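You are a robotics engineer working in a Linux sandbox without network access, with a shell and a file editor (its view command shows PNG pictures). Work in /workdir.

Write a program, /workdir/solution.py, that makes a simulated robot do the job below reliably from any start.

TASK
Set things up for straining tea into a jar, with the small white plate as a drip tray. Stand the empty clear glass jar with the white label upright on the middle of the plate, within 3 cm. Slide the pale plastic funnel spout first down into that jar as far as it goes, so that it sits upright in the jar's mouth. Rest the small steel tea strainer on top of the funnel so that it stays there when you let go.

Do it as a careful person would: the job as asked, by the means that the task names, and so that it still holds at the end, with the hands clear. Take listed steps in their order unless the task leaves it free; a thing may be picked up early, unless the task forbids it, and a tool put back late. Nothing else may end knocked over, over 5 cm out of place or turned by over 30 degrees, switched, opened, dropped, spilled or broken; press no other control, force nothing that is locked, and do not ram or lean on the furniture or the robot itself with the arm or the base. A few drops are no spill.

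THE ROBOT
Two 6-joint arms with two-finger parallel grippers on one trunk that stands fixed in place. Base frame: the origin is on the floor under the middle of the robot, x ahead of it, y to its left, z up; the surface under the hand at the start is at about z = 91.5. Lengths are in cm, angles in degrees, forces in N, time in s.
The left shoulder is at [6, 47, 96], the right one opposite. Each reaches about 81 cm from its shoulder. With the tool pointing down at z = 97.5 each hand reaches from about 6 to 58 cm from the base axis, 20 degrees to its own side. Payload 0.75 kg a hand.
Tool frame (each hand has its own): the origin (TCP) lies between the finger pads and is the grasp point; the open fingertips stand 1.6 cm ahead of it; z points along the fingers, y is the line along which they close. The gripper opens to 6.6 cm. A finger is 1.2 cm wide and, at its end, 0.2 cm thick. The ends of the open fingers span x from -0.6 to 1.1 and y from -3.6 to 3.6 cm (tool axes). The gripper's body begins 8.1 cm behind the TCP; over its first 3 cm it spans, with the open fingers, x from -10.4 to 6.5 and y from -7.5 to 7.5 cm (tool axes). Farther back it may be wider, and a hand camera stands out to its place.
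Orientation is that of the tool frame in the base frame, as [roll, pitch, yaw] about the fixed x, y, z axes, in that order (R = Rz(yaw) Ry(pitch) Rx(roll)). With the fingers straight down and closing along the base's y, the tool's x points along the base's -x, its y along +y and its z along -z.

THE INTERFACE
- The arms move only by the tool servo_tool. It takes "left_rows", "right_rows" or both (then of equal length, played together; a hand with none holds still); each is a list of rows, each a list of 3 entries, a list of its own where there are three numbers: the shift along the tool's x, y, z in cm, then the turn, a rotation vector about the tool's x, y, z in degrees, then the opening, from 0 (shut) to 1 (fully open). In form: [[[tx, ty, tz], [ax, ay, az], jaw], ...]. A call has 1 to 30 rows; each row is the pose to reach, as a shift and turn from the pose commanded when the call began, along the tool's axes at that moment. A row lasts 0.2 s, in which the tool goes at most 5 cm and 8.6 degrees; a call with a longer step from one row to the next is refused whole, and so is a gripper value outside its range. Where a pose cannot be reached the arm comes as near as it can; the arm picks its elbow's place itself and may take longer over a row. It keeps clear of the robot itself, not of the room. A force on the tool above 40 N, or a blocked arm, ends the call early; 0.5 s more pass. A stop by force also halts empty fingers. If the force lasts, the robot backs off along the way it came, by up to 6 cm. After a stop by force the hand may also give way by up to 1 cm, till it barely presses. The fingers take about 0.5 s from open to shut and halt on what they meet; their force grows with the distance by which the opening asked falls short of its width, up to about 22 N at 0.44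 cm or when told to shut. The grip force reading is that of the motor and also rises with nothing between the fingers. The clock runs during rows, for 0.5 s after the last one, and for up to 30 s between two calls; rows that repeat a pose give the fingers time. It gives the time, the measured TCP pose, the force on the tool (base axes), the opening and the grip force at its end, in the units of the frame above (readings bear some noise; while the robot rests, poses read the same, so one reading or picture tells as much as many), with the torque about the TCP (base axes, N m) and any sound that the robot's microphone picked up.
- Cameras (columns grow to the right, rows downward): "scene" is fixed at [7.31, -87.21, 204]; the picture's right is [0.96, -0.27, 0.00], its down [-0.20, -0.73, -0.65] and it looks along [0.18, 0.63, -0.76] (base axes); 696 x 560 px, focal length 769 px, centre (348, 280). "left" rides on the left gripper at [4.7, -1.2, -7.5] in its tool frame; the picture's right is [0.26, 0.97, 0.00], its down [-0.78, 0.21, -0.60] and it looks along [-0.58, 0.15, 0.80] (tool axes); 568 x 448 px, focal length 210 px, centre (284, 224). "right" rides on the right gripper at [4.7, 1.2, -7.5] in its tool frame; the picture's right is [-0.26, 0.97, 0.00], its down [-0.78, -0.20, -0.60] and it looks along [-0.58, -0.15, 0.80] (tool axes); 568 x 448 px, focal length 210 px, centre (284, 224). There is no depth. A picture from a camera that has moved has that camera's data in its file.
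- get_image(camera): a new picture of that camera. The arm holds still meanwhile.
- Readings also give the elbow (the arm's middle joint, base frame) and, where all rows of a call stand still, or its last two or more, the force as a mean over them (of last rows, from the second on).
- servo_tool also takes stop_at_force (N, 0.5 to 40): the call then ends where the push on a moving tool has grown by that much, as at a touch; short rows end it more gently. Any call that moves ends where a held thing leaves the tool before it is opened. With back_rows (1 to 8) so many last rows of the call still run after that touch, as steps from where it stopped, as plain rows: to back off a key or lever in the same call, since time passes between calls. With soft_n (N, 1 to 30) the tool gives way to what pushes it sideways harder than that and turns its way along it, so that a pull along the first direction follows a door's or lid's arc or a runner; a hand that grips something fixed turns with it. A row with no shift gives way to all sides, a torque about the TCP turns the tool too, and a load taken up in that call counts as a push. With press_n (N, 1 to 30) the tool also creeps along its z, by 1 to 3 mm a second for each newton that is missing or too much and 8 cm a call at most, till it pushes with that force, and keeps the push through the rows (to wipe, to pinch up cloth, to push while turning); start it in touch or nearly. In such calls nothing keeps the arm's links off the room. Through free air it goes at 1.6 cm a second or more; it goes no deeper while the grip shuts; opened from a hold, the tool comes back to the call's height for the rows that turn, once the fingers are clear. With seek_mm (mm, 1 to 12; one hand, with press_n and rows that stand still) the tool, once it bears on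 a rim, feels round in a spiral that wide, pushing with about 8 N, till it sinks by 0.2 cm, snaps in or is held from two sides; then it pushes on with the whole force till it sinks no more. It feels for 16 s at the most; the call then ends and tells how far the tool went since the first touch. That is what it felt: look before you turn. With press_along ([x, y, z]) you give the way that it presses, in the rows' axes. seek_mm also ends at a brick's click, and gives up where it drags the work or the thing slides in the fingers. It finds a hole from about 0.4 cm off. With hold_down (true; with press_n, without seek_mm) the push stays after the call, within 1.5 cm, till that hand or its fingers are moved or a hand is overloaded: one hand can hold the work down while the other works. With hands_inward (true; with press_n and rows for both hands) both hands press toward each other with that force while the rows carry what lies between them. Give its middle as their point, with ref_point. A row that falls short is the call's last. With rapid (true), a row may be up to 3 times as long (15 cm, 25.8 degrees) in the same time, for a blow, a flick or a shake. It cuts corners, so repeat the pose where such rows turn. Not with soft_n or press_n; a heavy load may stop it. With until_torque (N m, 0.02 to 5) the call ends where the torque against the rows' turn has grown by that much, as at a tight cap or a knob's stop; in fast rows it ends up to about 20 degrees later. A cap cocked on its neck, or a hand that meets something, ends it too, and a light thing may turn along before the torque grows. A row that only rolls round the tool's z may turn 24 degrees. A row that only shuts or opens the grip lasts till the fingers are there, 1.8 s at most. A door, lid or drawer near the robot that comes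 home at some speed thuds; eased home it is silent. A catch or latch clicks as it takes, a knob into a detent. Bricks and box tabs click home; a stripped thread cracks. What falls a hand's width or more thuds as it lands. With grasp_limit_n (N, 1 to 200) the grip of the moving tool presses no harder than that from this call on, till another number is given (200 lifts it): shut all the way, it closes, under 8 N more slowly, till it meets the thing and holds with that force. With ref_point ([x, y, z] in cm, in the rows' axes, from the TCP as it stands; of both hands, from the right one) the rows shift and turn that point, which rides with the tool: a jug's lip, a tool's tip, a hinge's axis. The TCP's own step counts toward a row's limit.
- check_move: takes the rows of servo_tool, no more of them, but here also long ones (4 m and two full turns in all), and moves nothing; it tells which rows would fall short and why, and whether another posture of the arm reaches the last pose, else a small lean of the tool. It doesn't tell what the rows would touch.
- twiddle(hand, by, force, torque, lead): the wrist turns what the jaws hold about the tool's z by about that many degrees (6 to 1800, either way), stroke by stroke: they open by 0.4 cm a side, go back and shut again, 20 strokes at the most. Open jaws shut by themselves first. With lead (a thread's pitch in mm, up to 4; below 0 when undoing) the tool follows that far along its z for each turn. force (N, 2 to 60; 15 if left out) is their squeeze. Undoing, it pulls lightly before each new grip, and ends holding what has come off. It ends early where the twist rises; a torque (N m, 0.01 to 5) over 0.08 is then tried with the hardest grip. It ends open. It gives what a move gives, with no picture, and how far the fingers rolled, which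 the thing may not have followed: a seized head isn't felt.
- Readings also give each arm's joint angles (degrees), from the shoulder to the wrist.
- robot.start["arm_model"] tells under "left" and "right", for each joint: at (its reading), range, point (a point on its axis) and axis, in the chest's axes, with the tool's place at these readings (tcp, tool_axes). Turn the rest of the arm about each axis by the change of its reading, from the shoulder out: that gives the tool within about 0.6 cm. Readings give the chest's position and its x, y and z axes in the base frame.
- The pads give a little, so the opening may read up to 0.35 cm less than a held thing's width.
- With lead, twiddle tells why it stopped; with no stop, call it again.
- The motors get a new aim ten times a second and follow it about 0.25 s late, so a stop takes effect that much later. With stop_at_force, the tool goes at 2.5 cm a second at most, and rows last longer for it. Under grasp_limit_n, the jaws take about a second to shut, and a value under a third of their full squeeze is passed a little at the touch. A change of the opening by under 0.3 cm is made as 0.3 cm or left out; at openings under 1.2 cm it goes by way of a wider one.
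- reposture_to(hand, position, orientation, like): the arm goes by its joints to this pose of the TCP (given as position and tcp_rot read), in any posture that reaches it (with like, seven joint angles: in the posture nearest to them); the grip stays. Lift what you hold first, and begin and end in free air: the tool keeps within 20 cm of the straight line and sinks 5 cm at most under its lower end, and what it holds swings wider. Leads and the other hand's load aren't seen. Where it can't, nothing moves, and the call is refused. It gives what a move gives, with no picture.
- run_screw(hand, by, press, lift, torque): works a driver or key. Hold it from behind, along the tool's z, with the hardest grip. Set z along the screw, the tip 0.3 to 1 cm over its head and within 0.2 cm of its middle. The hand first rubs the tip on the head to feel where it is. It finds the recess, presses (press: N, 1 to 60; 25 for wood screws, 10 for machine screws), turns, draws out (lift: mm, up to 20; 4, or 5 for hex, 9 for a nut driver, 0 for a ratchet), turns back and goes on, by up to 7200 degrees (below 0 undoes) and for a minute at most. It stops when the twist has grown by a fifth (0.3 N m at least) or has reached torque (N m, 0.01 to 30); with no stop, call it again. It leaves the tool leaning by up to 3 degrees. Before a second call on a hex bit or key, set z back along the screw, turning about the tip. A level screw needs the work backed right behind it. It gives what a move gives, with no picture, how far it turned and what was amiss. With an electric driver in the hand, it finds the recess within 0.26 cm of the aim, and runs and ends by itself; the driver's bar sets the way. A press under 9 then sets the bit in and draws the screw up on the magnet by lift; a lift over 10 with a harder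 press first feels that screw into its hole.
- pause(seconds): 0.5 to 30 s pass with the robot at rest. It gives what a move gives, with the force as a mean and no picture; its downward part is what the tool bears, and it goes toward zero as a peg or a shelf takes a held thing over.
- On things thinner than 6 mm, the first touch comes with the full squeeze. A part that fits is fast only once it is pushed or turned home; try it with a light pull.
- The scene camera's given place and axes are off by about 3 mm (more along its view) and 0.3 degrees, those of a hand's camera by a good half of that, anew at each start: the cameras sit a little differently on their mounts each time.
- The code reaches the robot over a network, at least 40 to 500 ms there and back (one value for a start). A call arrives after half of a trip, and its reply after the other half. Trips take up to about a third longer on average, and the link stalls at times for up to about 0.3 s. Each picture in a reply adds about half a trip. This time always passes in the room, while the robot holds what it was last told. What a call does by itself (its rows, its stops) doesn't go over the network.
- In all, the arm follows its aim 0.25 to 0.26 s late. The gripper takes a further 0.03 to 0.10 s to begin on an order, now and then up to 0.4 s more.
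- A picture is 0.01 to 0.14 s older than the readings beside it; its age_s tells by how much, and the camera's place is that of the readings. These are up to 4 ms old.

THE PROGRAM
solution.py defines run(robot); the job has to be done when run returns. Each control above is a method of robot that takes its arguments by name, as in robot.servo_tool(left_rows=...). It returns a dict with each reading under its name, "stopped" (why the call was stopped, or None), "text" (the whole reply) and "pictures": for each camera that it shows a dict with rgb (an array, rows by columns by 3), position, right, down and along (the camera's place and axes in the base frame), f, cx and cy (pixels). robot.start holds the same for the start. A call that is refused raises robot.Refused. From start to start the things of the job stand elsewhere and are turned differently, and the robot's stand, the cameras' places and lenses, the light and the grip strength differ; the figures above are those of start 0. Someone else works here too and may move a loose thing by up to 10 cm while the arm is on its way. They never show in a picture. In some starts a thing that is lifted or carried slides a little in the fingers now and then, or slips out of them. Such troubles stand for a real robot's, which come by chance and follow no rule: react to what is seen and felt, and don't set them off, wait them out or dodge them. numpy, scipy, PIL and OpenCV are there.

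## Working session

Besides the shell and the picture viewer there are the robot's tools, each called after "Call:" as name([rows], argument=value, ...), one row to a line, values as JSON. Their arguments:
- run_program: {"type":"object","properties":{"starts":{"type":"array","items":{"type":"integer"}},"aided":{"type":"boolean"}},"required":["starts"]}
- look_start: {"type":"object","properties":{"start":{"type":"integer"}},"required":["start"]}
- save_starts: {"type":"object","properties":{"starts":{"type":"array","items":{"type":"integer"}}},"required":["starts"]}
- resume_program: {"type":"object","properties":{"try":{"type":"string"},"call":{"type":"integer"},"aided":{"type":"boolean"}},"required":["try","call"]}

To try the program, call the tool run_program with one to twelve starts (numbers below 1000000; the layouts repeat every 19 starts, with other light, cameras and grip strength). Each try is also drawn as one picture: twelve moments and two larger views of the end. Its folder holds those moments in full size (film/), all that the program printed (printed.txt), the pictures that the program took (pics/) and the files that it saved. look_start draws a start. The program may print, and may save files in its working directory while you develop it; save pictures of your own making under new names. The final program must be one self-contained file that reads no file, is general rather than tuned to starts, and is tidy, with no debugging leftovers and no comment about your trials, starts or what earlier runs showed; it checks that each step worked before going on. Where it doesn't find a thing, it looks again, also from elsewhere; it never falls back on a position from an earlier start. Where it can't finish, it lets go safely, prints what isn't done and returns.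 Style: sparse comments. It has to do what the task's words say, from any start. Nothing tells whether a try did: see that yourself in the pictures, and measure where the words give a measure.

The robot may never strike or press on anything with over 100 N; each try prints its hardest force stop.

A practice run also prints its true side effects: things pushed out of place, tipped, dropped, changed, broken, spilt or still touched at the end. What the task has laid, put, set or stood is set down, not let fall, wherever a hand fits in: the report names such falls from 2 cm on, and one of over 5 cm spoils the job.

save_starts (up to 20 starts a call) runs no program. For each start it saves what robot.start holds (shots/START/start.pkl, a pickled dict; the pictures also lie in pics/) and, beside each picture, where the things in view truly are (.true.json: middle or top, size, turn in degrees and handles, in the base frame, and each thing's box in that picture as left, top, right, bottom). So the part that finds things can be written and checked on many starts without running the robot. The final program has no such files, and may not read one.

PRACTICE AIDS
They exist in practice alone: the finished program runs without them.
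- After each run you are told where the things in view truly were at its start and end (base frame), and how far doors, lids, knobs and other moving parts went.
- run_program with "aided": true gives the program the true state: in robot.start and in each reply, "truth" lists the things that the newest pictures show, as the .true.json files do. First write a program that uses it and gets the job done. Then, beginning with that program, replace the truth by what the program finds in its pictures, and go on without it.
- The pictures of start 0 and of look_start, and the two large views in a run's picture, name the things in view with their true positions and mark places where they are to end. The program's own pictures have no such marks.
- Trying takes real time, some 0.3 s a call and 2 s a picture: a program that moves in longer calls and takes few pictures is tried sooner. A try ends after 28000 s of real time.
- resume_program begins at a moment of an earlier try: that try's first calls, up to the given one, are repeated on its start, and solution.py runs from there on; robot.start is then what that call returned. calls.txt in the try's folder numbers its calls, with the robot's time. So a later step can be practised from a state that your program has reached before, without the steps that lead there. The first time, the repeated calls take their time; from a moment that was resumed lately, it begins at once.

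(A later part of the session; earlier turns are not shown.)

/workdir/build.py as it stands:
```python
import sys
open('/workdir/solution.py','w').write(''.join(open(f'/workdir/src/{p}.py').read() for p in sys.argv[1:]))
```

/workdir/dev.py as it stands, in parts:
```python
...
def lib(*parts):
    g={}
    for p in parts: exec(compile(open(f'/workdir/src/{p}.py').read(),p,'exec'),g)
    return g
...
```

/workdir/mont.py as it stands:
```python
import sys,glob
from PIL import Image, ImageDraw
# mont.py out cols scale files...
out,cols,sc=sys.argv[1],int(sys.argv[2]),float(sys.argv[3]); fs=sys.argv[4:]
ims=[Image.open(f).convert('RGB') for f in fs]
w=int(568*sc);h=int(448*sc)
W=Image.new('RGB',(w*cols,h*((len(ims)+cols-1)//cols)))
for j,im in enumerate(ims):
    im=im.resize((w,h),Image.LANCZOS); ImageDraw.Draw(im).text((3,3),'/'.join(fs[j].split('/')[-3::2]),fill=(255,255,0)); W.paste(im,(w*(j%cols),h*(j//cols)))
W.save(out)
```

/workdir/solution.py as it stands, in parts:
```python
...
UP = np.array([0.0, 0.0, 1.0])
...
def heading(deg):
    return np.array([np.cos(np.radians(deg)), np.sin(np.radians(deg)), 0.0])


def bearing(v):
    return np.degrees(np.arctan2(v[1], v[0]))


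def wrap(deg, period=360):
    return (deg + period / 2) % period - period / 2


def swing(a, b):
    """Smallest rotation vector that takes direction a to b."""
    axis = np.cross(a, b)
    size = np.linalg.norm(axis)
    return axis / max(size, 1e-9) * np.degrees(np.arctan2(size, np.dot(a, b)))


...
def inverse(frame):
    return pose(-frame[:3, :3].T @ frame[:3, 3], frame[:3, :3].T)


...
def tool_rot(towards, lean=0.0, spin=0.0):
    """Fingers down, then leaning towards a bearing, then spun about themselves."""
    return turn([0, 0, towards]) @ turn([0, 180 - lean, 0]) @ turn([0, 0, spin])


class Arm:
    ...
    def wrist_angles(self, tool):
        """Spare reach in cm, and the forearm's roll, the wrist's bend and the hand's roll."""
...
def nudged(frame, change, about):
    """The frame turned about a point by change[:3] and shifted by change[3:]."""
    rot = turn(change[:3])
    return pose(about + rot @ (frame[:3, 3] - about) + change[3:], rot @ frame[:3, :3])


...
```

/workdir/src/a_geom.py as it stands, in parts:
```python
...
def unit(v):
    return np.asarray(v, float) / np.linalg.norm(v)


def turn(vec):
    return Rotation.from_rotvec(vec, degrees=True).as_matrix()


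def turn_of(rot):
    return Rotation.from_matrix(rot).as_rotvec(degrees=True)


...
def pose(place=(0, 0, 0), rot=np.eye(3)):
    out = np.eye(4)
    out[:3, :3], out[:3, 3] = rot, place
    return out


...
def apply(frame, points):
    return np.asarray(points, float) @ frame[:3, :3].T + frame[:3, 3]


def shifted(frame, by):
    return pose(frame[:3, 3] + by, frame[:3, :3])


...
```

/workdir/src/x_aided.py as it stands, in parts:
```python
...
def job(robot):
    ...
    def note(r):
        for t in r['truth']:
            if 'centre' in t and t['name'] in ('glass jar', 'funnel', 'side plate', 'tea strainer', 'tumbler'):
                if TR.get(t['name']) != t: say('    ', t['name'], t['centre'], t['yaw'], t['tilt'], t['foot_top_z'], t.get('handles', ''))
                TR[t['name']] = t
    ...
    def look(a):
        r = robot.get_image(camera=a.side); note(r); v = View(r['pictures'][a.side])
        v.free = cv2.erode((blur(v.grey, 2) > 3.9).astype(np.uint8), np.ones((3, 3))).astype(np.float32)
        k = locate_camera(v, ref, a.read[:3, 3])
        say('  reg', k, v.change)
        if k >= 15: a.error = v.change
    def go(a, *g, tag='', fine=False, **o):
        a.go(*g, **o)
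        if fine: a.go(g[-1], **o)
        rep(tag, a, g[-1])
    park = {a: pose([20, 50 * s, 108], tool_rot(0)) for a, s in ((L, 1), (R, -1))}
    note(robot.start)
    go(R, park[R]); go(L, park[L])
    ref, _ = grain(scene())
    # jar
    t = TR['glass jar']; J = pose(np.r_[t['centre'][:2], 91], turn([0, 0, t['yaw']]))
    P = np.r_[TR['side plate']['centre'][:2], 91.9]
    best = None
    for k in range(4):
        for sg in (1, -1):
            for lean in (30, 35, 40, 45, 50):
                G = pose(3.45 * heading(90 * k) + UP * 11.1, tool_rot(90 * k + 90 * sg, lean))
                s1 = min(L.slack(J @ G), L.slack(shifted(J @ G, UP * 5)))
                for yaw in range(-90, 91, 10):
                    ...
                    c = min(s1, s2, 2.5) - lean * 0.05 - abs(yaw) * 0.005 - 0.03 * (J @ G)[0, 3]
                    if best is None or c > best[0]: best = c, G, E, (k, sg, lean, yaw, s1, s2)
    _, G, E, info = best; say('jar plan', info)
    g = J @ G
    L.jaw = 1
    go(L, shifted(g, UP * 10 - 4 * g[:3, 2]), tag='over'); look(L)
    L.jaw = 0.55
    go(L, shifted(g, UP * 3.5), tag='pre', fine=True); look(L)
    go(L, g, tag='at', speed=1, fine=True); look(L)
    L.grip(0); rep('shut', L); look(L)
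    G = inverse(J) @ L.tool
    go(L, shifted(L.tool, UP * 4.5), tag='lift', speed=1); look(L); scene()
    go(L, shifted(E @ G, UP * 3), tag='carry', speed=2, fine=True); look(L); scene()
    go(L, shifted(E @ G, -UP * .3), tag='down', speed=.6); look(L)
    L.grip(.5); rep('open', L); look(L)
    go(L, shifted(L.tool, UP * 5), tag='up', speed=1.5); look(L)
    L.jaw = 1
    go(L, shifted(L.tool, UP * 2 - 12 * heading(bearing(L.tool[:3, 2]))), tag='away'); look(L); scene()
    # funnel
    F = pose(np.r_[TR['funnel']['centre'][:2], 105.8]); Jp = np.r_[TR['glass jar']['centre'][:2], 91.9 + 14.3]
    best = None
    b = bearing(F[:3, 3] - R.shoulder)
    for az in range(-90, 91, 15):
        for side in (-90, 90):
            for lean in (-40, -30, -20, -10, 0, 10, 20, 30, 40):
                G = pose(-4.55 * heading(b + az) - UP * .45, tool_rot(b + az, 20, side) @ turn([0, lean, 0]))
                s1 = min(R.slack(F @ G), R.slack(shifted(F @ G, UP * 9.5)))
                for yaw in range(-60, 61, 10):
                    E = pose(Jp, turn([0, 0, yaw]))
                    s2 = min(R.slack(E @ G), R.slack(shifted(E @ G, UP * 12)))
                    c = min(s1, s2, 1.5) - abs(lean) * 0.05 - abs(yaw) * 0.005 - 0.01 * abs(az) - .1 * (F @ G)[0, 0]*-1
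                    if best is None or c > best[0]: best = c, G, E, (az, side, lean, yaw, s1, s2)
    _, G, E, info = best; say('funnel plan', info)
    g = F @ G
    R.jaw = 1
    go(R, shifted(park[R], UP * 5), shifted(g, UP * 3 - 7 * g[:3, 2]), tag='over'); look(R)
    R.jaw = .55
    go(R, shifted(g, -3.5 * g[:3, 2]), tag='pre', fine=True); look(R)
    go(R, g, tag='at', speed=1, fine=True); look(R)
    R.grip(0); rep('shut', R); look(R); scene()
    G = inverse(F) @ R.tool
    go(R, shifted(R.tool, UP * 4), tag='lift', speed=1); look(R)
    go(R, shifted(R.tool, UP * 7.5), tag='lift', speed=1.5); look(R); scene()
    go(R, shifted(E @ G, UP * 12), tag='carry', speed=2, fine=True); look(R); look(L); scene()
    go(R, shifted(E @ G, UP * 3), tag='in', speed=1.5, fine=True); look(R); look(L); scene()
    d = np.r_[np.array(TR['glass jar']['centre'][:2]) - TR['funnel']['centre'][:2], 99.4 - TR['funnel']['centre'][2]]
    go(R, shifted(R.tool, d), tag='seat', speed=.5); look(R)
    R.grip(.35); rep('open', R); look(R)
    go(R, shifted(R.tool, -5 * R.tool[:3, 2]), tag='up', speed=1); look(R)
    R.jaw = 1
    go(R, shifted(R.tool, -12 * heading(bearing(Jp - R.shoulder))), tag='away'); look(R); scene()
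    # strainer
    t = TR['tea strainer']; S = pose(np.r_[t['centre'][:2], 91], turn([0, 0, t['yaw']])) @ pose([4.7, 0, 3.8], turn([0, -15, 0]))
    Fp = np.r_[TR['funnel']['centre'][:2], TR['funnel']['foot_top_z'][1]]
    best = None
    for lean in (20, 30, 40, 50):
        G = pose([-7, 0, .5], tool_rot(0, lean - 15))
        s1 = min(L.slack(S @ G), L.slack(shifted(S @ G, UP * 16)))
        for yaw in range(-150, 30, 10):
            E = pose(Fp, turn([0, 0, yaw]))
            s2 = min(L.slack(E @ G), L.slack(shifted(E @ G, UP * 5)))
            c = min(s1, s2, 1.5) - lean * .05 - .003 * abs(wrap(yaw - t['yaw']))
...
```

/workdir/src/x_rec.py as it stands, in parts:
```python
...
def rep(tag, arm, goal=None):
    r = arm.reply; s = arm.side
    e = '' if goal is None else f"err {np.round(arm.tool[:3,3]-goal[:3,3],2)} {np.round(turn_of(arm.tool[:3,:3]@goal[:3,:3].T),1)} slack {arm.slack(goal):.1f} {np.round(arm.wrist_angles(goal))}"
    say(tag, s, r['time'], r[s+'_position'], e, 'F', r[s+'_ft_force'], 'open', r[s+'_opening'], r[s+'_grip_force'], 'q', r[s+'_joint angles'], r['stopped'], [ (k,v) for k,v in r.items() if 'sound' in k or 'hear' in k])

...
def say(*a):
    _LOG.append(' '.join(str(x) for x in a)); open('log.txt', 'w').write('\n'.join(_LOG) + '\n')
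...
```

View /workdir/pics/m.png

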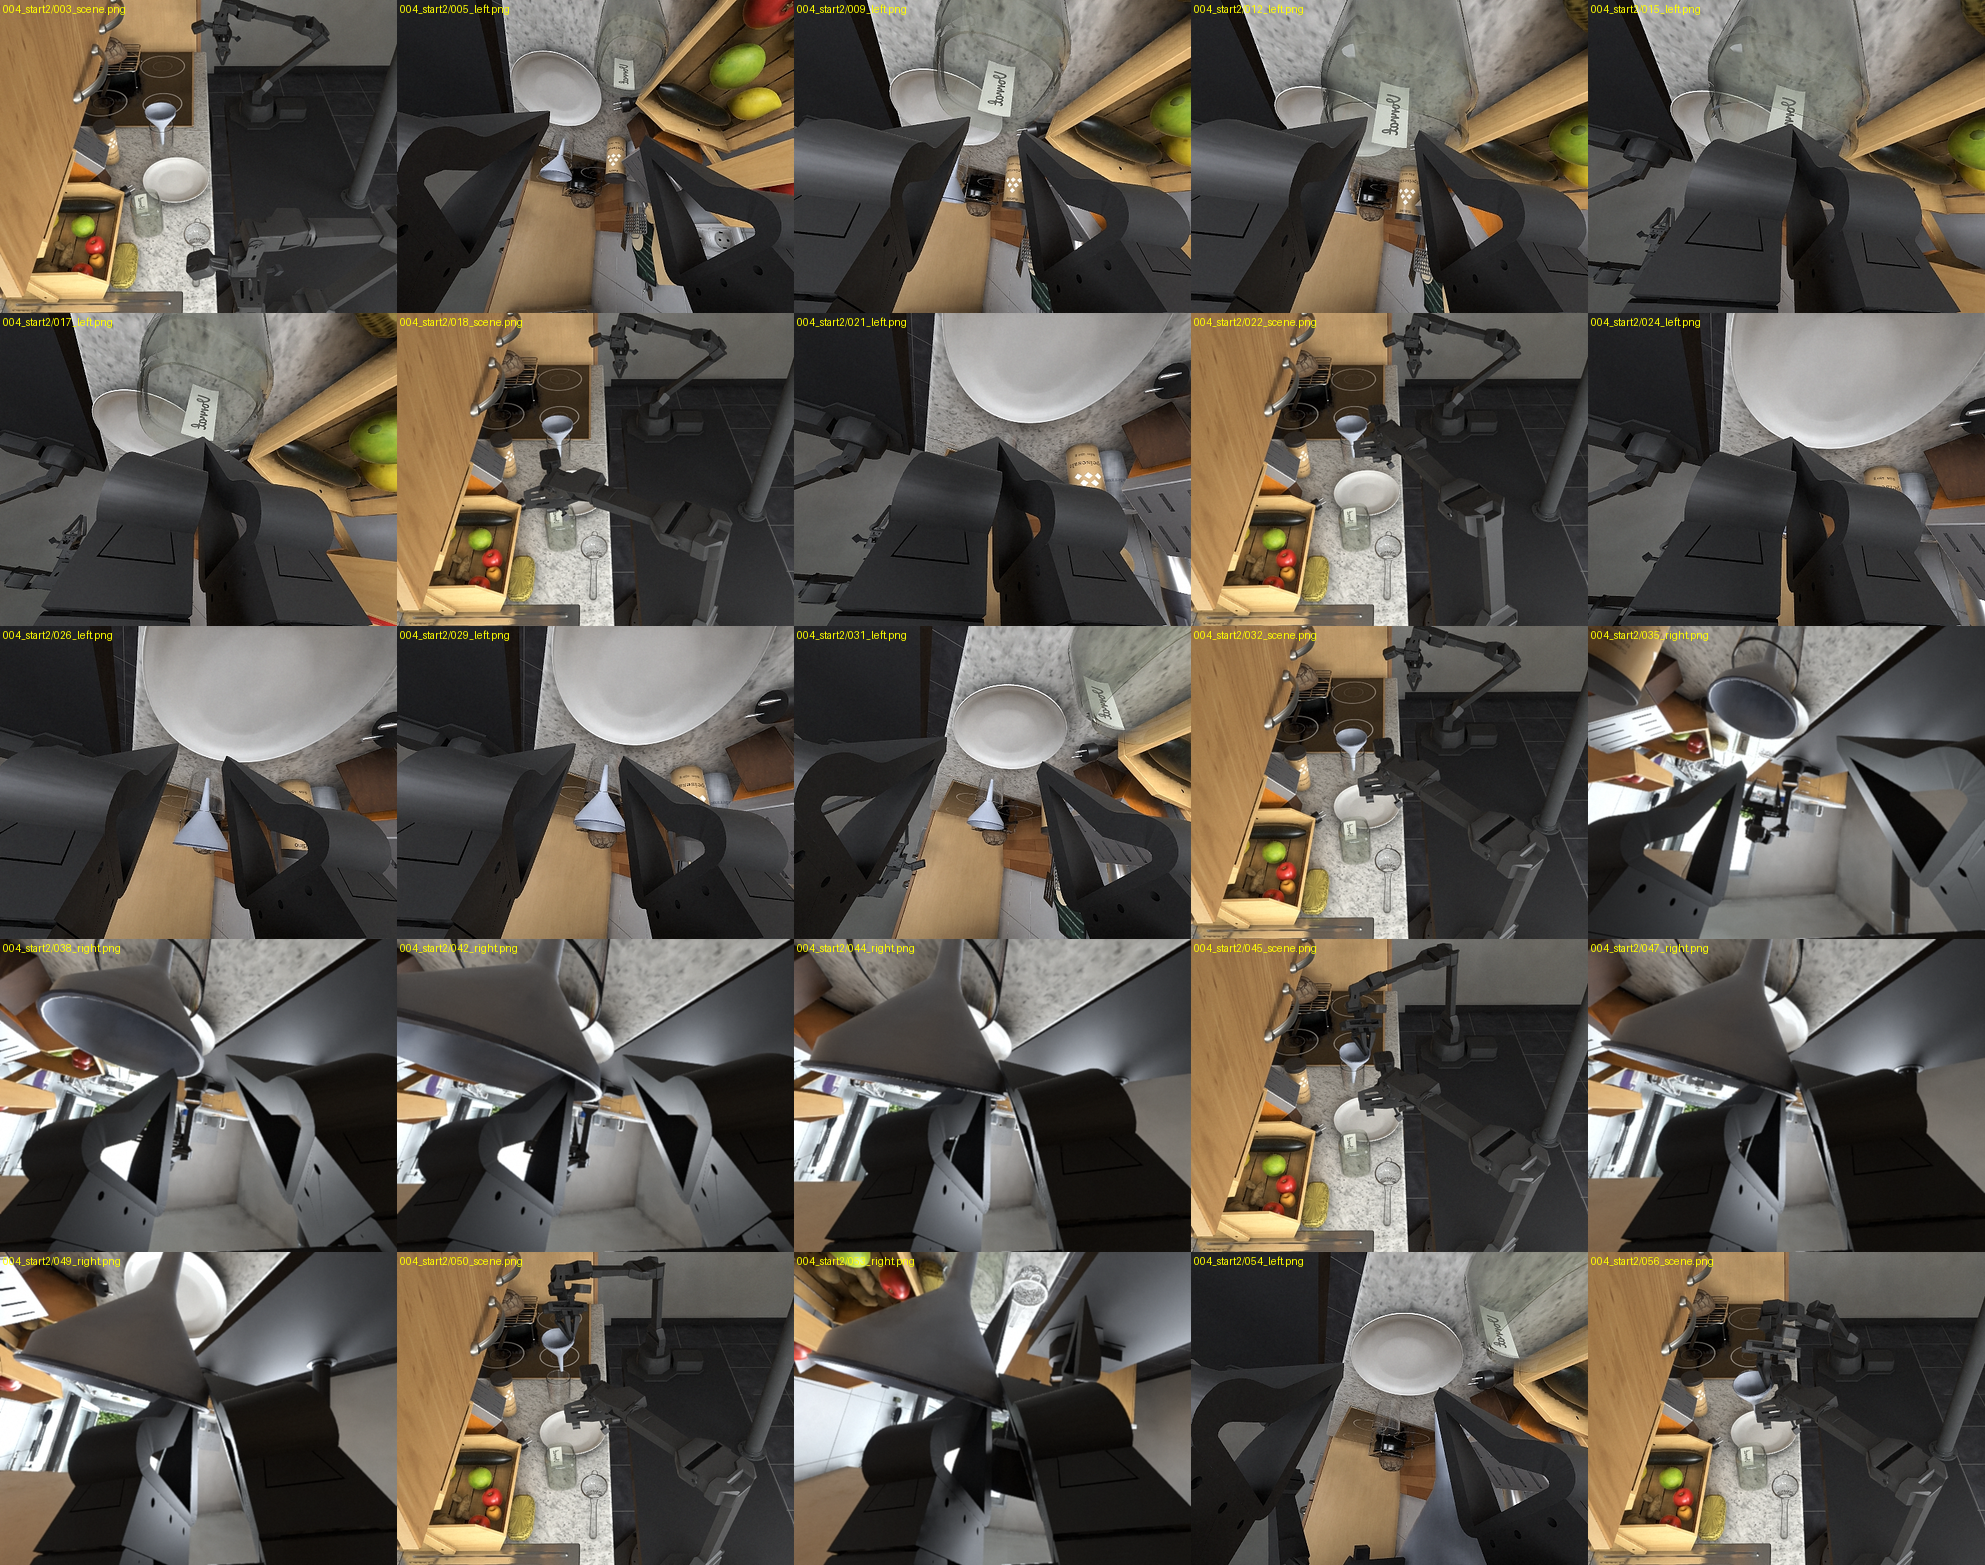

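```bash
cd /workdir; cat > t_fric.py <<'E'
import sys
from dev import *
g=lib('a_geom','c_view');globals().update(g)
def fk(m,chest,q):
    T=pose(np.array(m['tcp']),Rotation.from_matrix(np.array(m['tool_axes']).T).as_matrix())
    for j in range(6,-1,-1):
        if j==2: continue
        R=turn(unit(m['axis'][j])*(q[j]-m['at'][j])); p=np.array(m['point'][j])
        T=pose(p-R@p,R)@T
    return shifted(T,np.array(chest))
def ik(m,chest,T,q):
    def f(q):
        A=fk(m,chest,q); return np.r_[A[:3,3]-T[:3,3],turn_of(A[:3,:3]@T[:3,:3].T)*.3]
    return least_squares(f,q).x
run,side=sys.argv[1:3]
log=pickle.load(open(run+'/log.pkl','rb')); s=log[0][2]; m=s['arm_model'][side]; ch=s['chest position']
C=fk(m,ch,m['at']); q0=np.array(m['at']); qc0=q0
k=[0,1,3,4,5,6]
for n,a,r in log[1:]:
    if side+'_rows' in a and n=='servo_tool':
        rows=a[side+'_rows']; row=rows[-1]; C=C@pose(row[0],turn(row[1]))
        q=np.array(r[side+'_joint angles']); qc=ik(m,ch,C,q)
        T=fk(m,ch,q)
        print(len(rows),'dq',np.round(q-q0,1)[k],'cmd-read',np.round(qc-q,1)[k],'F',r[side+'_ft_force'],'fk',np.round(T[:3,3]-r[side+'_position'],1))
        q0=q
E
python3 t_fric.py runs/004_start2 left | head -18;  python3 t_fric.py runs/003_start13 left;
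```

```text
12 dq [-62.2 -49.7  68.    0.7 -18.6 -62.3] cmd-read [ 0.7 -0.4  0.1 -0.7 -0.   0.7] F [8.4, 1.4, 8.6] fk [ 0. -0. -0.]
16 dq [ 43.7  42.4 -45.6  20.1 -17.9 -32.4] cmd-read [ 0.4  0.8 -0.9  0.   0.1 -0.2] F [-12.9, 7.1, -12.3] fk [-0. -0. -0.]
4 dq [  0.8   0.1  17.7   4.9 -18.4  -5.6] cmd-read [ 0.3  0.7  0.3  0.1 -0.3  0.1] F [3.7, -0.7, 6.2] fk [-0.  0.  0.]
1 dq [ 0.   0.   1.2  0.4 -0.6  0. ] cmd-read [ 0.1  0.6  0.1 -0.2 -0.1  0.5] F [3.7, -1.7, 7.3] fk [-0.   0.   0.1]
4 dq [ 0.   0.1  6.4  1.  -6.7 -1.7] cmd-read [ 0.3  0.7  0.2 -0.4 -0.3  0.3] F [4.6, -1.8, 9.1] fk [ 0.  0. -0.]
1 dq [ 0.1  0.   0.   0.  -0.2  0. ] cmd-read [ 0.3  0.9  0.3 -0.6 -0.2  0. ] F [1.0, 1.3, 10.2] fk [ 0. -0. -0.]
3 dq [ 0.2  0.4  0.2 -0.4 -0.1 -0.1] cmd-read [ 0.1  0.5  0.1 -0.2 -0.1  0.1] F [3.4, -0.1, 5.5] fk [-0.  0. -0.]
5 dq [ 0.   0.  -6.1 -2.1  7.   4. ] cmd-read [ 0.1 -0.7 -1.  -0.2  0.5  0.3] F [-1.7, 1.1, -9.1] fk [-0.  -0.   0.1]
10 dq [ 25.4  12.2 -20.1 -13.7  -3.   29.1] cmd-read [ 0.   0.5 -0.5  0.3 -0.1 -0.1] F [-10.5, 15.8, -8.6] fk [-0.  0.  0.]
1 dq [ 0.   0.8  0.3  0.9 -1.  -0.2] cmd-read [-0.2  0.7 -0.   0.6  0.1 -0.5] F [1.2, -2.2, 6.1] fk [-0.  0.  0.]
7 dq [-0.6  0.6  6.4  2.3 -4.8 -3. ] cmd-read [-0.2  0.5  0.3  0.7 -0.3 -0.7] F [2.4, -4.2, 7.5] fk [0. 0. 0.]
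3 dq [-0.1  0.1  0.1  0.2  0.  -0.2] cmd-read [-0.1  0.4  0.2  0.5 -0.3 -0.5] F [-3.6, 3.7, 1.4] fk [ 0.  0. -0.]
4 dq [ 0.   0.  -7.6 -1.   8.3  2. ] cmd-read [-0.1 -0.  -1.1  0.1  0.5  0.1] F [-7.2, 10.9, -8.7] fk [ 0.  0. -0.]
5 dq [ -7.8 -20.1  22.5   4.2  -0.3  -9.2] cmd-read [-0.1 -1.3  0.4  0.1  0.4  0.2] F [8.5, -12.6, 4.6] fk [-0.   0.  -0.1]
7 dq [-29.4 -16.2   8.    4.5  26.7 -37.2] cmd-read [ 0.2 -0.5  0.1 -0.3  0.3  0.2] F [9.5, -4.3, 5.1] fk [-0.  -0.   0.1]
5 dq [  2.    1.9  22.8   1.  -25.4  -8.6] cmd-read [ 0.3  0.9  0.4 -0.  -0.6 -0.3] F [1.7, 1.2, 6.4] fk [-0.   0.  -0.1]
1 dq [ 0.2  1.7  0.4  0.6 -1.3 -1. ] cmd-read [ 0.2  0.9  0.3 -0.2 -0.3  0.2] F [1.1, -1.1, 7.4] fk [-0. -0.  0.]
4 dq [ 0.3  2.9  5.2  1.  -8.2 -1.6] cmd-read [ 0.2  0.8  0.3 -0.4 -0.4  0.3] F [1.2, -0.4, 7.8] fk [-0.  0. -0.]
7 dq [-25.7  -4.7  17.4   0.3 -13.1 -59.1] cmd-read [-0.  -0.2  0.  -0.4 -0.1 -0.4] F [12.4, -8.2, 12.1] fk [0. 0. 0.]
1 dq [-0.3  0.   0.1  0.  -0.1 -0.8] cmd-read [ 0.2 -0.5 -0.  -0.8 -0.1  0.1] F [6.5, -6.2, 5.3] fk [0. 0. 0.]
3 dq [  0.  -11.9  29.2  -0.6 -36.8   0.4] cmd-read [ 0.4 -1.1  0.3 -0.7 -0.6  0.3] F [14.8, -7.8, 7.8] fk [ 0. -0. -0.]
1 dq [ 0.2 -0.7  0.6  0.2 -0.9  0. ] cmd-read [ 0.5 -1.   0.  -0.7 -0.3  0.3] F [14.2, -8.5, 8.3] fk [-0.  0. -0.]
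3 dq [  0.2 -14.7  20.9  -0.2 -25.8   0.3] cmd-read [ 0.3 -0.9  0.6 -0.6 -0.9  0.2] F [12.8, -6.8, 6.2] fk [ 0. -0.  0.]
1 dq [ 0.  -0.2  0.8  0.6 -1.3 -0.8] cmd-read [ 0.2 -0.6  0.3 -1.  -0.3  0.7] F [9.3, -8.3, 6.6] fk [0. 0. 0.]
19 dq [ -0.3  15.7 -28.1  -0.7  22.8 -88.9] cmd-read [ 0.4  0.5 -0.7 -0.5 -0.4 -0.2] F [-10.6, 7.5, -6.3] fk [-0. -0. -0.]
1 dq [ 0.1  1.1 -1.1  0.4 -0.1 -0.8] cmd-read [ 0.5  0.7 -0.6 -0.6 -0.3  0.1] F [-12.5, 9.9, -9.2] fk [-0.  -0.   0.1]
14 dq [  0.4   5.9 -10.    0.    4.6 -69.9] cmd-read [ 0.2 -0.6 -0.1 -0.7  0.   0.2] F [12.4, -9.8, 10.7] fk [-0.  0.  0.]
1 dq [-0.1 -0.7  0.5 -0.2 -0.1  0. ] cmd-read [ 0.  -1.2  0.  -0.5  0.4  0.3] F [15.4, -10.4, 7.8] fk [ 0.  -0.   0.1]
28 dq [ -0.2  -7.8  11.    0.2  26.8 159.9] cmd-read [ 0.1 -1.   0.2 -0.4  0.   0.6] F [13.9, -11.2, 8.8] fk [-0. -0.  0.]
1 dq [-0.1  0.   0.   0.1  0.   0.3] cmd-read [ 0.2 -0.7  0.3 -0.6 -0.2  0.6] F [10.8, -7.7, 8.1] fk [0. 0. 0.]
3 dq [  0.    0.   13.4   0.  -13.7   0.2] cmd-read [ 0.2 -0.6  0.5 -0.8 -0.3  0.4] F [10.1, -6.7, 5.4] fk [ 0.  0. -0.]
1 dq [ 0.  -0.1  0.6 -0.3 -0.4 -0.3] cmd-read [ 0.4 -0.3  0.2 -0.7  0.   0.4] F [8.0, -5.9, 6.7] fk [-0.  0.  0.]
8 dq [ 19.9  -1.2 -10.4  -0.7 -17.1   0.3] cmd-read [ 0.3  0.3 -0.6 -0.1 -0.6  0.2] F [-4.4, 7.3, -5.9] fk [-0. -0. -0.]
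1 dq [ 0.   0.1 -0.8  0.3 -0.8  0.1] cmd-read [ 0.1  0.7 -0.7  0.3 -0.4 -0.2] F [-8.2, 11.9, -9.1] fk [ 0.  0. -0.]
14 dq [-65.2 -36.6  36.4   2.   30.3 -12.5] cmd-read [ 1.  -0.1  0.1 -1.1  0.4  1.3] F [8.4, 1.0, 5.8] fk [0. 0. 0.]
1 dq [-0.8  0.   0.1 -1.4  1.2 -0.1] cmd-read [ 1.4 -0.5 -0.3 -1.2  0.3  1.6] F [6.6, 1.2, 1.0] fk [0. 0. 0.]
```

```bash
cd /workdir; cat > src/b_arm.py <<'E'


class Arm:
    """One arm. Poses are true ones: the error of its readings, found by its camera, is allowed for."""

    FRICTION_LAG = np.array([0.15, 0.75, 0.55, 0.1, 0.25, 0.1])

    def __init__(self, robot, side):
        self.robot, self.side = robot, side
        model = robot.start["arm_model"][side]
        points = np.array(model["point"])
        self.shoulder = points[1] + robot.start["chest position"]
        self.upper = np.linalg.norm(points[3] - points[1])
        self.fore = np.linalg.norm(points[5] - points[3])
        self.hand = np.linalg.norm(model["tcp"] - points[5])
        self.jaw, self.error, self.lag = 1.0, np.zeros(6), np.zeros(6)
        self.take(robot.start)

    def take(self, reply):
        rot = Rotation.from_euler("xyz", reply[self.side + "_tcp_rot"], degrees=True)
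        self.read = pose(reply[self.side + "_position"], rot.as_matrix())
        self.opening = reply[self.side + "_opening"]
        self.reply = reply

    @property
    def tool(self):
        return nudged(self.read, self.error, self.read[:3, 3])

    def as_read(self, tool):
        return nudged(tool, -self.error, tool[:3, 3])

    def to_wrist(self, tool):
        return tool[:3, 3] - self.hand * tool[:3, 2] - self.shoulder

    def joints(self, tool):
        to_wrist = self.to_wrist(tool)
        span = min(np.linalg.norm(to_wrist), self.upper + self.fore - 0.01)
        rise = np.degrees(np.arctan2(np.hypot(*to_wrist[:2]), to_wrist[2]))
        upper = rise - np.degrees(np.arccos((span ** 2 + self.upper ** 2 - self.fore ** 2) / (2 * span * self.upper)))
        fore = rise + np.degrees(np.arccos((span ** 2 + self.fore ** 2 - self.upper ** 2) / (2 * span * self.fore)))
        local = turn([0, -fore, 0]) @ turn([0, 0, -bearing(to_wrist)]) @ tool[:3, :3]
        bend = np.degrees(np.arccos(np.clip(local[2, 2], -1, 1)))
        return np.array([bearing(to_wrist), upper, fore - upper, bearing(local[:, 2]), bend, bearing(local[2] * [-1, 1, 0])])

    def links(self, joints):
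        """The elbow's and the wrist's place, and the tool's pose."""
        rot = turn(UP * joints[0]) @ turn([0, joints[1], 0])
        elbow = self.shoulder + self.upper * rot[:, 2]
        rot = rot @ turn([0, joints[2], 0])
        wrist = elbow + self.fore * rot[:, 2]
        rot = rot @ turn(UP * joints[3]) @ turn([0, joints[4], 0]) @ turn(UP * joints[5])
        return elbow, wrist, pose(wrist + self.hand * rot[:, 2], rot)

    def slack(self, tool):
        """How far a pose is from the nearest limit, roughly in cm; below zero it is out of reach."""
        tool = self.as_read(tool)
        _, _, elbow, roll, bend, spin = self.joints(tool)
        spare = self.upper + self.fore - 0.8 - np.linalg.norm(self.to_wrist(tool))
        return min(spare, min(135 - elbow, 124 - bend, bend - 18, 171 - abs(spin), 120 - abs(roll)) / 4)

    def between(self, start, goal, speed):
        """Poses along a straight line, turning about the vertical the way that the wrist allows."""
        change = goal[:3, :3] @ start[:3, :3].T
        tip = swing(change.T @ UP, UP)
        yaw = turn_of(change @ turn(tip).T)[2]
        shift = goal[:3, 3] - start[:3, 3]
        options = []
        for angle in (yaw, yaw - np.copysign(360, yaw)):
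            count = int(max(np.linalg.norm(shift) / speed, (abs(angle) + np.linalg.norm(tip)) / min(3 * speed, 6))) + 1
            path = [pose(start[:3, 3] + shift * t, turn(UP * angle * t) @ turn(tip * t) @ start[:3, :3])
                    for t in np.arange(1, count + 1) / count]
            jump = np.abs(np.diff([self.joints(self.as_read(p))[5] for p in [start] + path])).max()
            if jump < 90:
                return path
            options.append((jump, path))
        return min(options, key=lambda option: option[0])[1]

    def play(self, path, **options):
        """Follows the poses, leading each joint by what friction holds it back."""
        last = self.joints(self.read)
        base, lag, aims = self.read, self.lag, []
        for tool in path:
            tool = self.as_read(tool)
            now = self.joints(tool)
            lag = np.clip(lag + np.clip(3 * wrap(now - last), -0.8, 0.8), -self.FRICTION_LAG, self.FRICTION_LAG)
            aims.append(self.links(now + lag - self.lag)[2] @ inverse(self.links(now)[2]) @ tool)
            last = now
        for first in range(0, len(aims), 30):
            steps = [inverse(base) @ aim for aim in aims[first:first + 30]]
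            rows = [[s[:3, 3].tolist(), turn_of(s[:3, :3]).tolist(), float(self.jaw)] for s in steps]
            self.take(self.robot.servo_tool(**{self.side + "_rows": rows}, **options))
            if self.reply["stopped"]:
                self.lag = np.zeros(6)
                return False
            base = base @ steps[-1]
        self.lag = np.clip(lag + wrap(last - self.joints(self.read)), -self.FRICTION_LAG, self.FRICTION_LAG)
        return True

    def go(self, *goals, speed=3.0, within=None, **options):
        path, last = [], self.tool
        for goal in goals:
            path += self.between(last, goal, speed)
            last = goal
        done = self.play(path + [last], **options)
        for _ in range(3):
            if not done or within is None or np.linalg.norm((self.tool - last)[:3, 3]) < within:
                break
            done = self.play(self.between(self.tool, last, min(speed, 1.0)) + [last], **options)
        return done

    def grip(self, jaw, **options):
        self.jaw = jaw
        return self.play([self.tool] * 3, **options)
E
python3 - <<'E'
s=open('/workdir/src/x_rec.py').read()
s=s.replace(" {np.round(arm.wrist_angles(goal))}","").replace("'q', r[s+'_joint angles'], ","")
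open('/workdir/src/x_rec.py','w').write(s)
s=open('/workdir/src/x_aided.py').read()
s=s.replace('''        a.go(*g, **o)
        if fine: a.go(g[-1], **o)
''','''        n = len(robot.log)
        a.go(*g, within=.25 if fine else None, **o); tag += str(len(robot.log) - n)
''')
s=s.replace("pose([20, 50 * s, 108], tool_rot(0))","pose([18, 60 * s, 108], tool_rot(50 * s))")
def loop(s, a, b, name):
    i=s.index(a); j=s.index(b)
    body=s[i:j]
    body=f"    for attempt in range(3):\n        was = TR['{name}']['centre']\n"+''.join('    '+l+'\n' for l in body.splitlines())+f"        if np.linalg.norm(np.array(was) - TR['{name}']['centre']) < .5: break\n        say('MOVED')\n"
    return s[:i]+body+s[j:]
s=loop(s,"    t = TR['glass jar']; J","    go(L, g, tag='at', speed=1, fine=True); look(L)\n    L.grip(0); rep('shut', L); look(L)\n    G = inverse(J)",'glass jar')
s=loop(s,"    F = pose(np.r_[TR['funnel']","    go(R, g, tag='at'",'funnel')
s=loop(s,"    t = TR['tea strainer']; S =","    go(L, g, tag='at', speed=1, fine=True); look(L)\n    L.grip(0); rep('shut', L); look(L)\n    G = inverse(S)",'tea strainer')
s=s.replace("go(R, shifted(park[R], UP * 5), shifted(g,","go(R, shifted(g,")
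s=s.replace("    go(L, shifted(E @ G, -UP * .3), tag='down'","    E[:2, 3] = TR['side plate']['centre'][:2]\n    go(L, shifted(E @ G, UP * 3), shifted(E @ G, -UP * .3), tag='down'")
s=s.replace("go(L, shifted(L.tool, UP * 2 - 12 * heading(bearing(L.tool[:3, 2]))), tag='away')","go(L, watch(L), tag='away')")
s=s.replace("go(R, shifted(R.tool, -12 * heading(bearing(Jp - R.shoulder))), tag='away')","go(R, shifted(R.tool, -8 * heading(bearing(Jp - R.shoulder))), watch(R), tag='away')")
s=s.replace("    note(robot.start)\n","""    def watch(a):
        P = np.array(TR['side plate']['centre']); b = bearing(P - a.shoulder)
        return pose(np.r_[(P - 17 * heading(b))[:2], 113], tool_rot(b, 25))
    note(robot.start)
""")
s=s.replace("    t = TR['tea strainer']\n    go(L, shifted(E @ G, UP * .3), tag='down', speed=.6, fine=True)","""    t = TR['tea strainer']; c = np.array(t['centre']) + 4.4 * heading(t['yaw'])
    d = np.r_[np.array(TR['funnel']['centre'][:2]) - c[:2], 0]; say('d', d)
    go(L, shifted(L.tool, d), shifted(L.tool, d - UP * 4.7), tag='down', speed=.6, fine=True)""")
open('/workdir/src/x_aided.py','w').write(s)
E
python3 build.py a_geom b_arm c_view x_rec x_aided; python3 -m py_compile solution.py
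```

```text
(no output)
```

Call:
run_program(starts=[2], aided=true)

```text
start 2: the program ran to its end; ended at 134 s after 101 calls; force stops 1, the hardest at 40 N; side effects: funnel tipped; glass jar tipped; picture: runs/005_start2/film.png
truly, at the start (base frame, cm): glass jar middle [43.1, 17.3, 96.7], turned 12.0 degrees; side plate middle [36.0, 0.0, 92.0], turned -90.0 degrees; funnel middle [41.0, -18.0, 99.0], turned -90.0 degrees; glass jar top [43.1, 17.3, 91.4], turned 12.0 degrees; tea strainer middle [29.7, 27.5, 93.4], turned -92.0 degrees; scouring sponge middle [48.0, 31.0, 92.4]; tomato middle [55.4, 27.4, 95.4], turned 110.0 degrees; apricot middle [54.3, 31.6, 94.9], turned -90.0 degrees; blender plug middle [51.2, 5.7, 92.7], turned -58.0 degrees; tomato middle [66.0, 20.2, 112.2], turned 9.0 degrees; tomato middle [65.7, 14.0, 112.0], turned 61.0 degrees; lime middle [59.6, 21.2, 96.0], turned -89.0 degrees; tumbler middle [41.0, -18.0, 95.6], turned -90.0 degrees; tomato middle [57.0, 35.8, 95.5], turned 160.0 degrees; tomato middle [68.5, 26.7, 112.1], turned -40.0 degrees; cooling rack middle [62.8, -64.7, 95.7], turned -90.0 degrees
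truly, at the end (base frame, cm): glass jar middle [33.0, 19.1, 95.2], turned 33.0 degrees; side plate middle [36.0, 0.0, 92.0], turned -89.0 degrees; funnel middle [43.6, 18.0, 93.6], turned -170.0 degrees; glass jar top [35.9, 14.6, 95.1], turned 33.0 degrees; tea strainer middle [43.9, 25.2, 95.7], turned -175.0 degrees; scouring sponge middle [48.0, 31.0, 92.4]; apricot middle [54.3, 31.6, 94.9], turned -90.0 degrees; tomato middle [55.4, 27.4, 95.4], turned 110.0 degrees; tomato middle [57.0, 35.8, 95.5], turned 160.0 degrees; lime middle [59.6, 21.2, 96.0], turned -89.0 degrees; tumbler middle [41.0, -18.0, 95.6], turned -90.0 degrees; ginger root middle [63.0, 29.1, 94.5], turned -105.0 degrees; potato middle [65.8, 33.9, 94.5], turned -20.0 degrees; vegetable stand middle [65.8, 24.7, 104.0], turned -90.0 degrees; tomato middle [66.0, 20.2, 112.2], turned 9.0 degrees; tomato middle [68.5, 26.7, 112.1], turned -40.0 degrees
truly, parts that move: cutlery drawer slides from 0 (shut) to 370 (open) mm: 0 at the start, 0 to 0 on the way, 0 at the end; utensil drawer slides from 0 (shut) to 370 (open) mm: 0 at the start, 0 to 0 on the way, 0 at the end
```

```bash
cd /workdir; cut -c1-170 runs/005_start2/log.txt | grep -v " reg " | head -36 | tail -29; python3 mont.py pics/m.png 4 0.7 $(ls runs/005_start2/pics/*.png | tail -n +7 | head -12)
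```

```text
jar plan (2, 1, 30, 0, np.float64(10.15686028289833), np.float64(6.447139698525582))
over1 left 13.2 [39.82, 18.91, 114.7] err [ 0.51  0.37 -0.86] [0.3 1.  0.7] slack 8.0 F [-12.5, 8.4, -11.4] open 6.59 0.1 None []
pre3 left 17.4 [39.47, 17.29, 105.95] err [-0.   -0.02 -0.08] [-0.1  0.2 -0. ] slack 11.4 F [5.7, -4.4, -1.9] open 3.59 0.1 None []
at2 left 20.8 [39.32, 17.56, 102.85] err [-0.04 -0.01  0.16] [-0.2 -0.5  0.2] slack 9.9 F [4.3, 0.6, 6.2] open 3.59 0.1 None []
shut left 22.7 [39.26, 17.52, 102.67]  F [-1.8, 0.5, -0.8] open 0.42 32.7 None []
     glass jar [43.5, 18.0, 97.3] 18.0 12 [90.8, 103.9] 
lift1 left 25.2 [39.29, 17.5, 106.43] err [ 0.03 -0.02 -0.74] [ 0.8  0.6 -0.2] slack 11.7 F [0.0, -0.6, -11.6] open 0.42 33.0 None []
     glass jar [43.6, 18.2, 101.1] 18.0 12 [94.5, 107.6] 
     glass jar [43.6, 18.1, 101.1] 18.0 12 [94.5, 107.7] 
carry1 left 28.7 [34.75, 6.38, 107.13] err [2.57 6.47 0.55] [-0.1 -1.3  0.1] slack 7.7 F [-5.3, 5.9, -5.9] open 0.0 26.2 stopped in row 7 (left hand): the held thing left
     glass jar [33.6, 19.4, 95.2] 31.0 90 [90.6, 99.8] 
     side plate [36.0, 0.0, 92.0] -89.0 0 [91.0, 93.0] 
     tea strainer [28.7, 31.4, 93.5] -141.0 14 [90.4, 96.7] [[32.0, 33.7, 92.6]]
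     glass jar [33.1, 19.1, 95.2] 31.0 90 [90.8, 99.6] 
     tea strainer [29.1, 30.9, 93.4] -142.0 0 [91.0, 95.8] [[32.2, 33.4, 92.4]]
down1 left 34.0 [31.61, -0.05, 103.21] err [-0.04  0.01 -0.13] [ 0.2 -0.   0.2] slack 9.4 F [2.4, -3.3, 7.0] open 0.0 26.0 None []
     glass jar [33.3, 19.2, 95.2] 31.0 90 [91.0, 99.4] 
     tea strainer [29.0, 31.0, 93.4] -142.0 3 [90.8, 95.9] [[32.2, 33.4, 92.4]]
open left 36.0 [31.57, -0.08, 103.11]  F [0.6, 1.2, 5.1] open 3.31 0.0 None []
up1 left 38.3 [31.58, -0.15, 107.74] err [ 0.01 -0.07 -0.37] [ 0.1 -0.1  0.1] slack 6.9 F [-6.7, 12.0, -9.6] open 3.31 0.0 None []
away1 left 41.0 [26.18, 15.54, 113.03] err [-0.01  0.07 -0.  ] [ 0.1  0.1 -0.2] slack 12.9 F [7.9, -13.2, 6.6] open 6.59 0.0 None []
funnel plan (0, -90, -40, -20, np.float64(7.618393755743384), np.float64(-6.47342037959892))
over2 right 51.8 [39.24, -25.61, 112.37] err [ 0.29 -0.07 -1.02] [-1.3  1.2 -0.4] slack 6.9 F [-13.1, -2.7, -7.3] open 6.59 0.1 None []
pre3 right 56.0 [37.11, -21.76, 107.83] err [ 0.09 -0.04  0.02] [ 0.2  0.1 -0.1] slack 9.4 F [2.0, 2.7, -7.2] open 3.59 0.0 None []
at1 right 58.3 [36.19, -19.46, 105.48] err [-0.1  -0.06  0.19] [ 0.2 -0.5 -0.5] slack 10.9 F [0.1, -1.5, 6.0] open 3.59 0.0 None []
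shut right 60.5 [36.17, -19.41, 105.44]  F [-4.9, -3.0, 3.5] open 0.65 33.1 None []
     funnel [40.5, -17.6, 99.0] -75.0 8 [91.4, 106.7] 
lift1 right 63.3 [36.26, -19.27, 108.93] err [ 0.09  0.14 -0.51] [-0.4  0.7  0.3] slack 9.7 F [3.2, 1.5, -8.3] open 0.65 32.5 None []
     funnel [40.6, -17.4, 102.5] -75.0 8 [94.9, 110.1] 
```

View /workdir/pics/m.png

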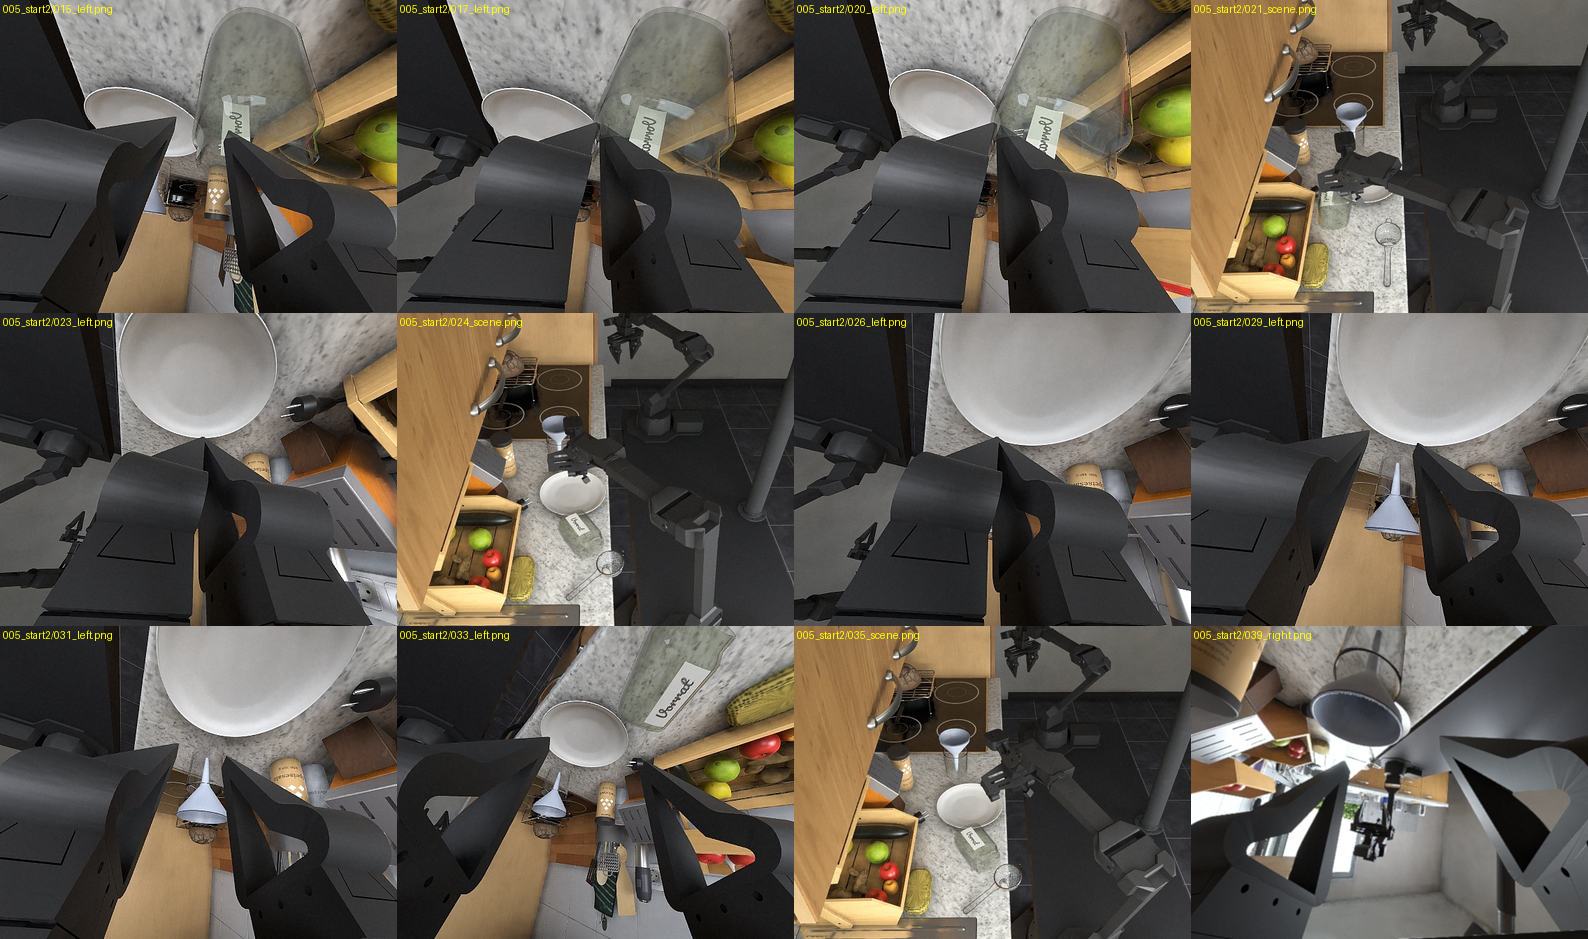

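```bash
cd /workdir; python3 - <<'E'
s=open('/workdir/src/x_aided.py').read()
head=s[:s.index("    # jar")]
open('/workdir/src/x_head.py','w').write(head)
E
cat > src/x_jt.py <<'E'
    def jar(r):
        a = [t for t in r['truth'] if t['name'] == 'glass jar']
        c = [t for t in a if 'centre' in t][0]; f = [t for t in a if 'top' in t]
        return c, (np.array(c['centre']) - f[0]['top']) / 5.3 if f else UP
    first = True
    for h, lean, roll, rr in ((.7, 0, 0, 3.45), (0, 0, 0, 3.45), (-1.2, 0, 0, 3.6), (.7, 35, 0, 3.45), (0, 35, 0, 3.45), (-.8, 35, 0, 3.5), (-.8, 35, 12, 3.6), (-1.6, 35, 12, 3.8), (0, 35, 12, 3.5)):
        r = robot.get_image(camera='scene') if not first else robot.start
        t, up = jar(r)
        if t['tilt'] > 5: break
        J = pose(np.r_[t['centre'][:2], 91], turn([0, 0, t['yaw']]))
        b = bearing(J[:3, 3] - L.shoulder)
        tw = 90 * round((b - t['yaw']) / 90); k = tw - 90
        G = pose(rr * heading(k) + UP * (11.4 + h), turn(roll * heading(k - 90)) @ tool_rot(tw, lean))
        g = J @ G
        L.jaw = .55
        go(L, shifted(g, UP * 8 if first else UP * 5), tag='over'); look(L); first = False
        go(L, shifted(g, UP * 3), g, tag='at', speed=1, fine=True)
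        def st(tag):
            c, up = jar(L.reply); say('   *', tag, 'jar rel', apply(inverse(J), c['centre']) @ turn(UP * k) - [0, 0, 5.7], 'up(out,tan)', np.degrees(up @ J[:3, :3] @ turn(UP * k))[:2], c['tilt'], c['yaw'], 'open', L.opening)
        say('TEST', h, lean, roll, 'z out', (g[:3, 2] @ J[:3, :3] @ turn(UP * k)))
        L.grip(0); st('shut')
        t0 = L.tool
        L.go(shifted(t0, UP * 2), speed=1); st('lift')
        L.go(shifted(t0, UP * 2 + [0, -2, 0]), shifted(t0, UP * 2), speed=2); st('move')
        L.go(t0, speed=.6)
        L.grip(.55); st('open')
        L.go(shifted(t0, UP * 5), speed=1.5)
E
python3 build.py a_geom b_arm c_view x_rec x_head x_jt
```

```text
(no output)
```

Call:
run_program(starts=[0], aided=true)

```text
start 0: the program ran to its end; ended at 99 s after 72 calls; force stops 0; side effects: none; picture: runs/006_start0/film.png
truly, at the start (base frame, cm): glass jar middle [42.1, 18.6, 96.7], turned -9.0 degrees; side plate middle [36.0, 0.0, 92.0], turned -90.0 degrees; funnel middle [41.0, -18.0, 99.0], turned -90.0 degrees; glass jar top [42.1, 18.6, 91.4], turned -9.0 degrees; tea strainer middle [29.4, 23.7, 93.4], turned 95.0 degrees; blender plug middle [51.2, 5.7, 92.7], turned -58.0 degrees; tumbler middle [41.0, -18.0, 95.6], turned -90.0 degrees; scouring sponge middle [48.0, 31.0, 92.4]; tomato middle [55.4, 27.4, 95.4], turned 110.0 degrees; cooling rack middle [62.8, -64.7, 95.7], turned -90.0 degrees; tomato middle [65.7, 14.0, 112.0], turned 61.0 degrees; rye loaf middle [65.0, -64.6, 103.0]; tomato middle [66.0, 20.2, 112.2], turned 9.0 degrees; apricot middle [54.3, 31.6, 94.9], turned -90.0 degrees; lime middle [59.6, 21.2, 96.0], turned -89.0 degrees; enamel pan middle [63.1, -56.7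, 94.9], turned 88.0 degrees
truly, at the end (base frame, cm): glass jar middle [44.9, 21.1, 97.4], turned -30.0 degrees; side plate middle [36.0, 0.0, 92.0], turned -90.0 degrees; funnel middle [41.0, -18.0, 99.0], turned -90.0 degrees; glass jar top [45.4, 22.2, 92.2], turned -30.0 degrees; tea strainer middle [29.4, 23.7, 93.4], turned 95.0 degrees; blender plug middle [51.2, 5.7, 92.7], turned -58.0 degrees; tomato middle [55.4, 27.4, 95.4], turned 110.0 degrees; lime middle [59.6, 21.2, 96.0], turned -89.0 degrees; scouring sponge middle [47.8, 31.9, 92.5]; apricot middle [54.3, 31.6, 94.9], turned -90.0 degrees; courgette middle [63.1, 13.2, 95.0], turned -90.0 degrees; tomato middle [65.7, 14.0, 112.0], turned 61.0 degrees; tomato middle [66.0, 20.2, 112.2], turned 9.0 degrees; tomato middle [57.0, 35.8, 95.5], turned 160.0 degrees; vegetable stand middle [65.8, 24.7, 104.0], turned -90.0 degrees; ginger root middle [63.0, 29.1, 94.5], turned -105.0 degrees
truly, parts that move: cutlery drawer slides from 0 (shut) to 370 (open) mm: 0 at the start, 0 to 0 on the way, 0 at the end
```

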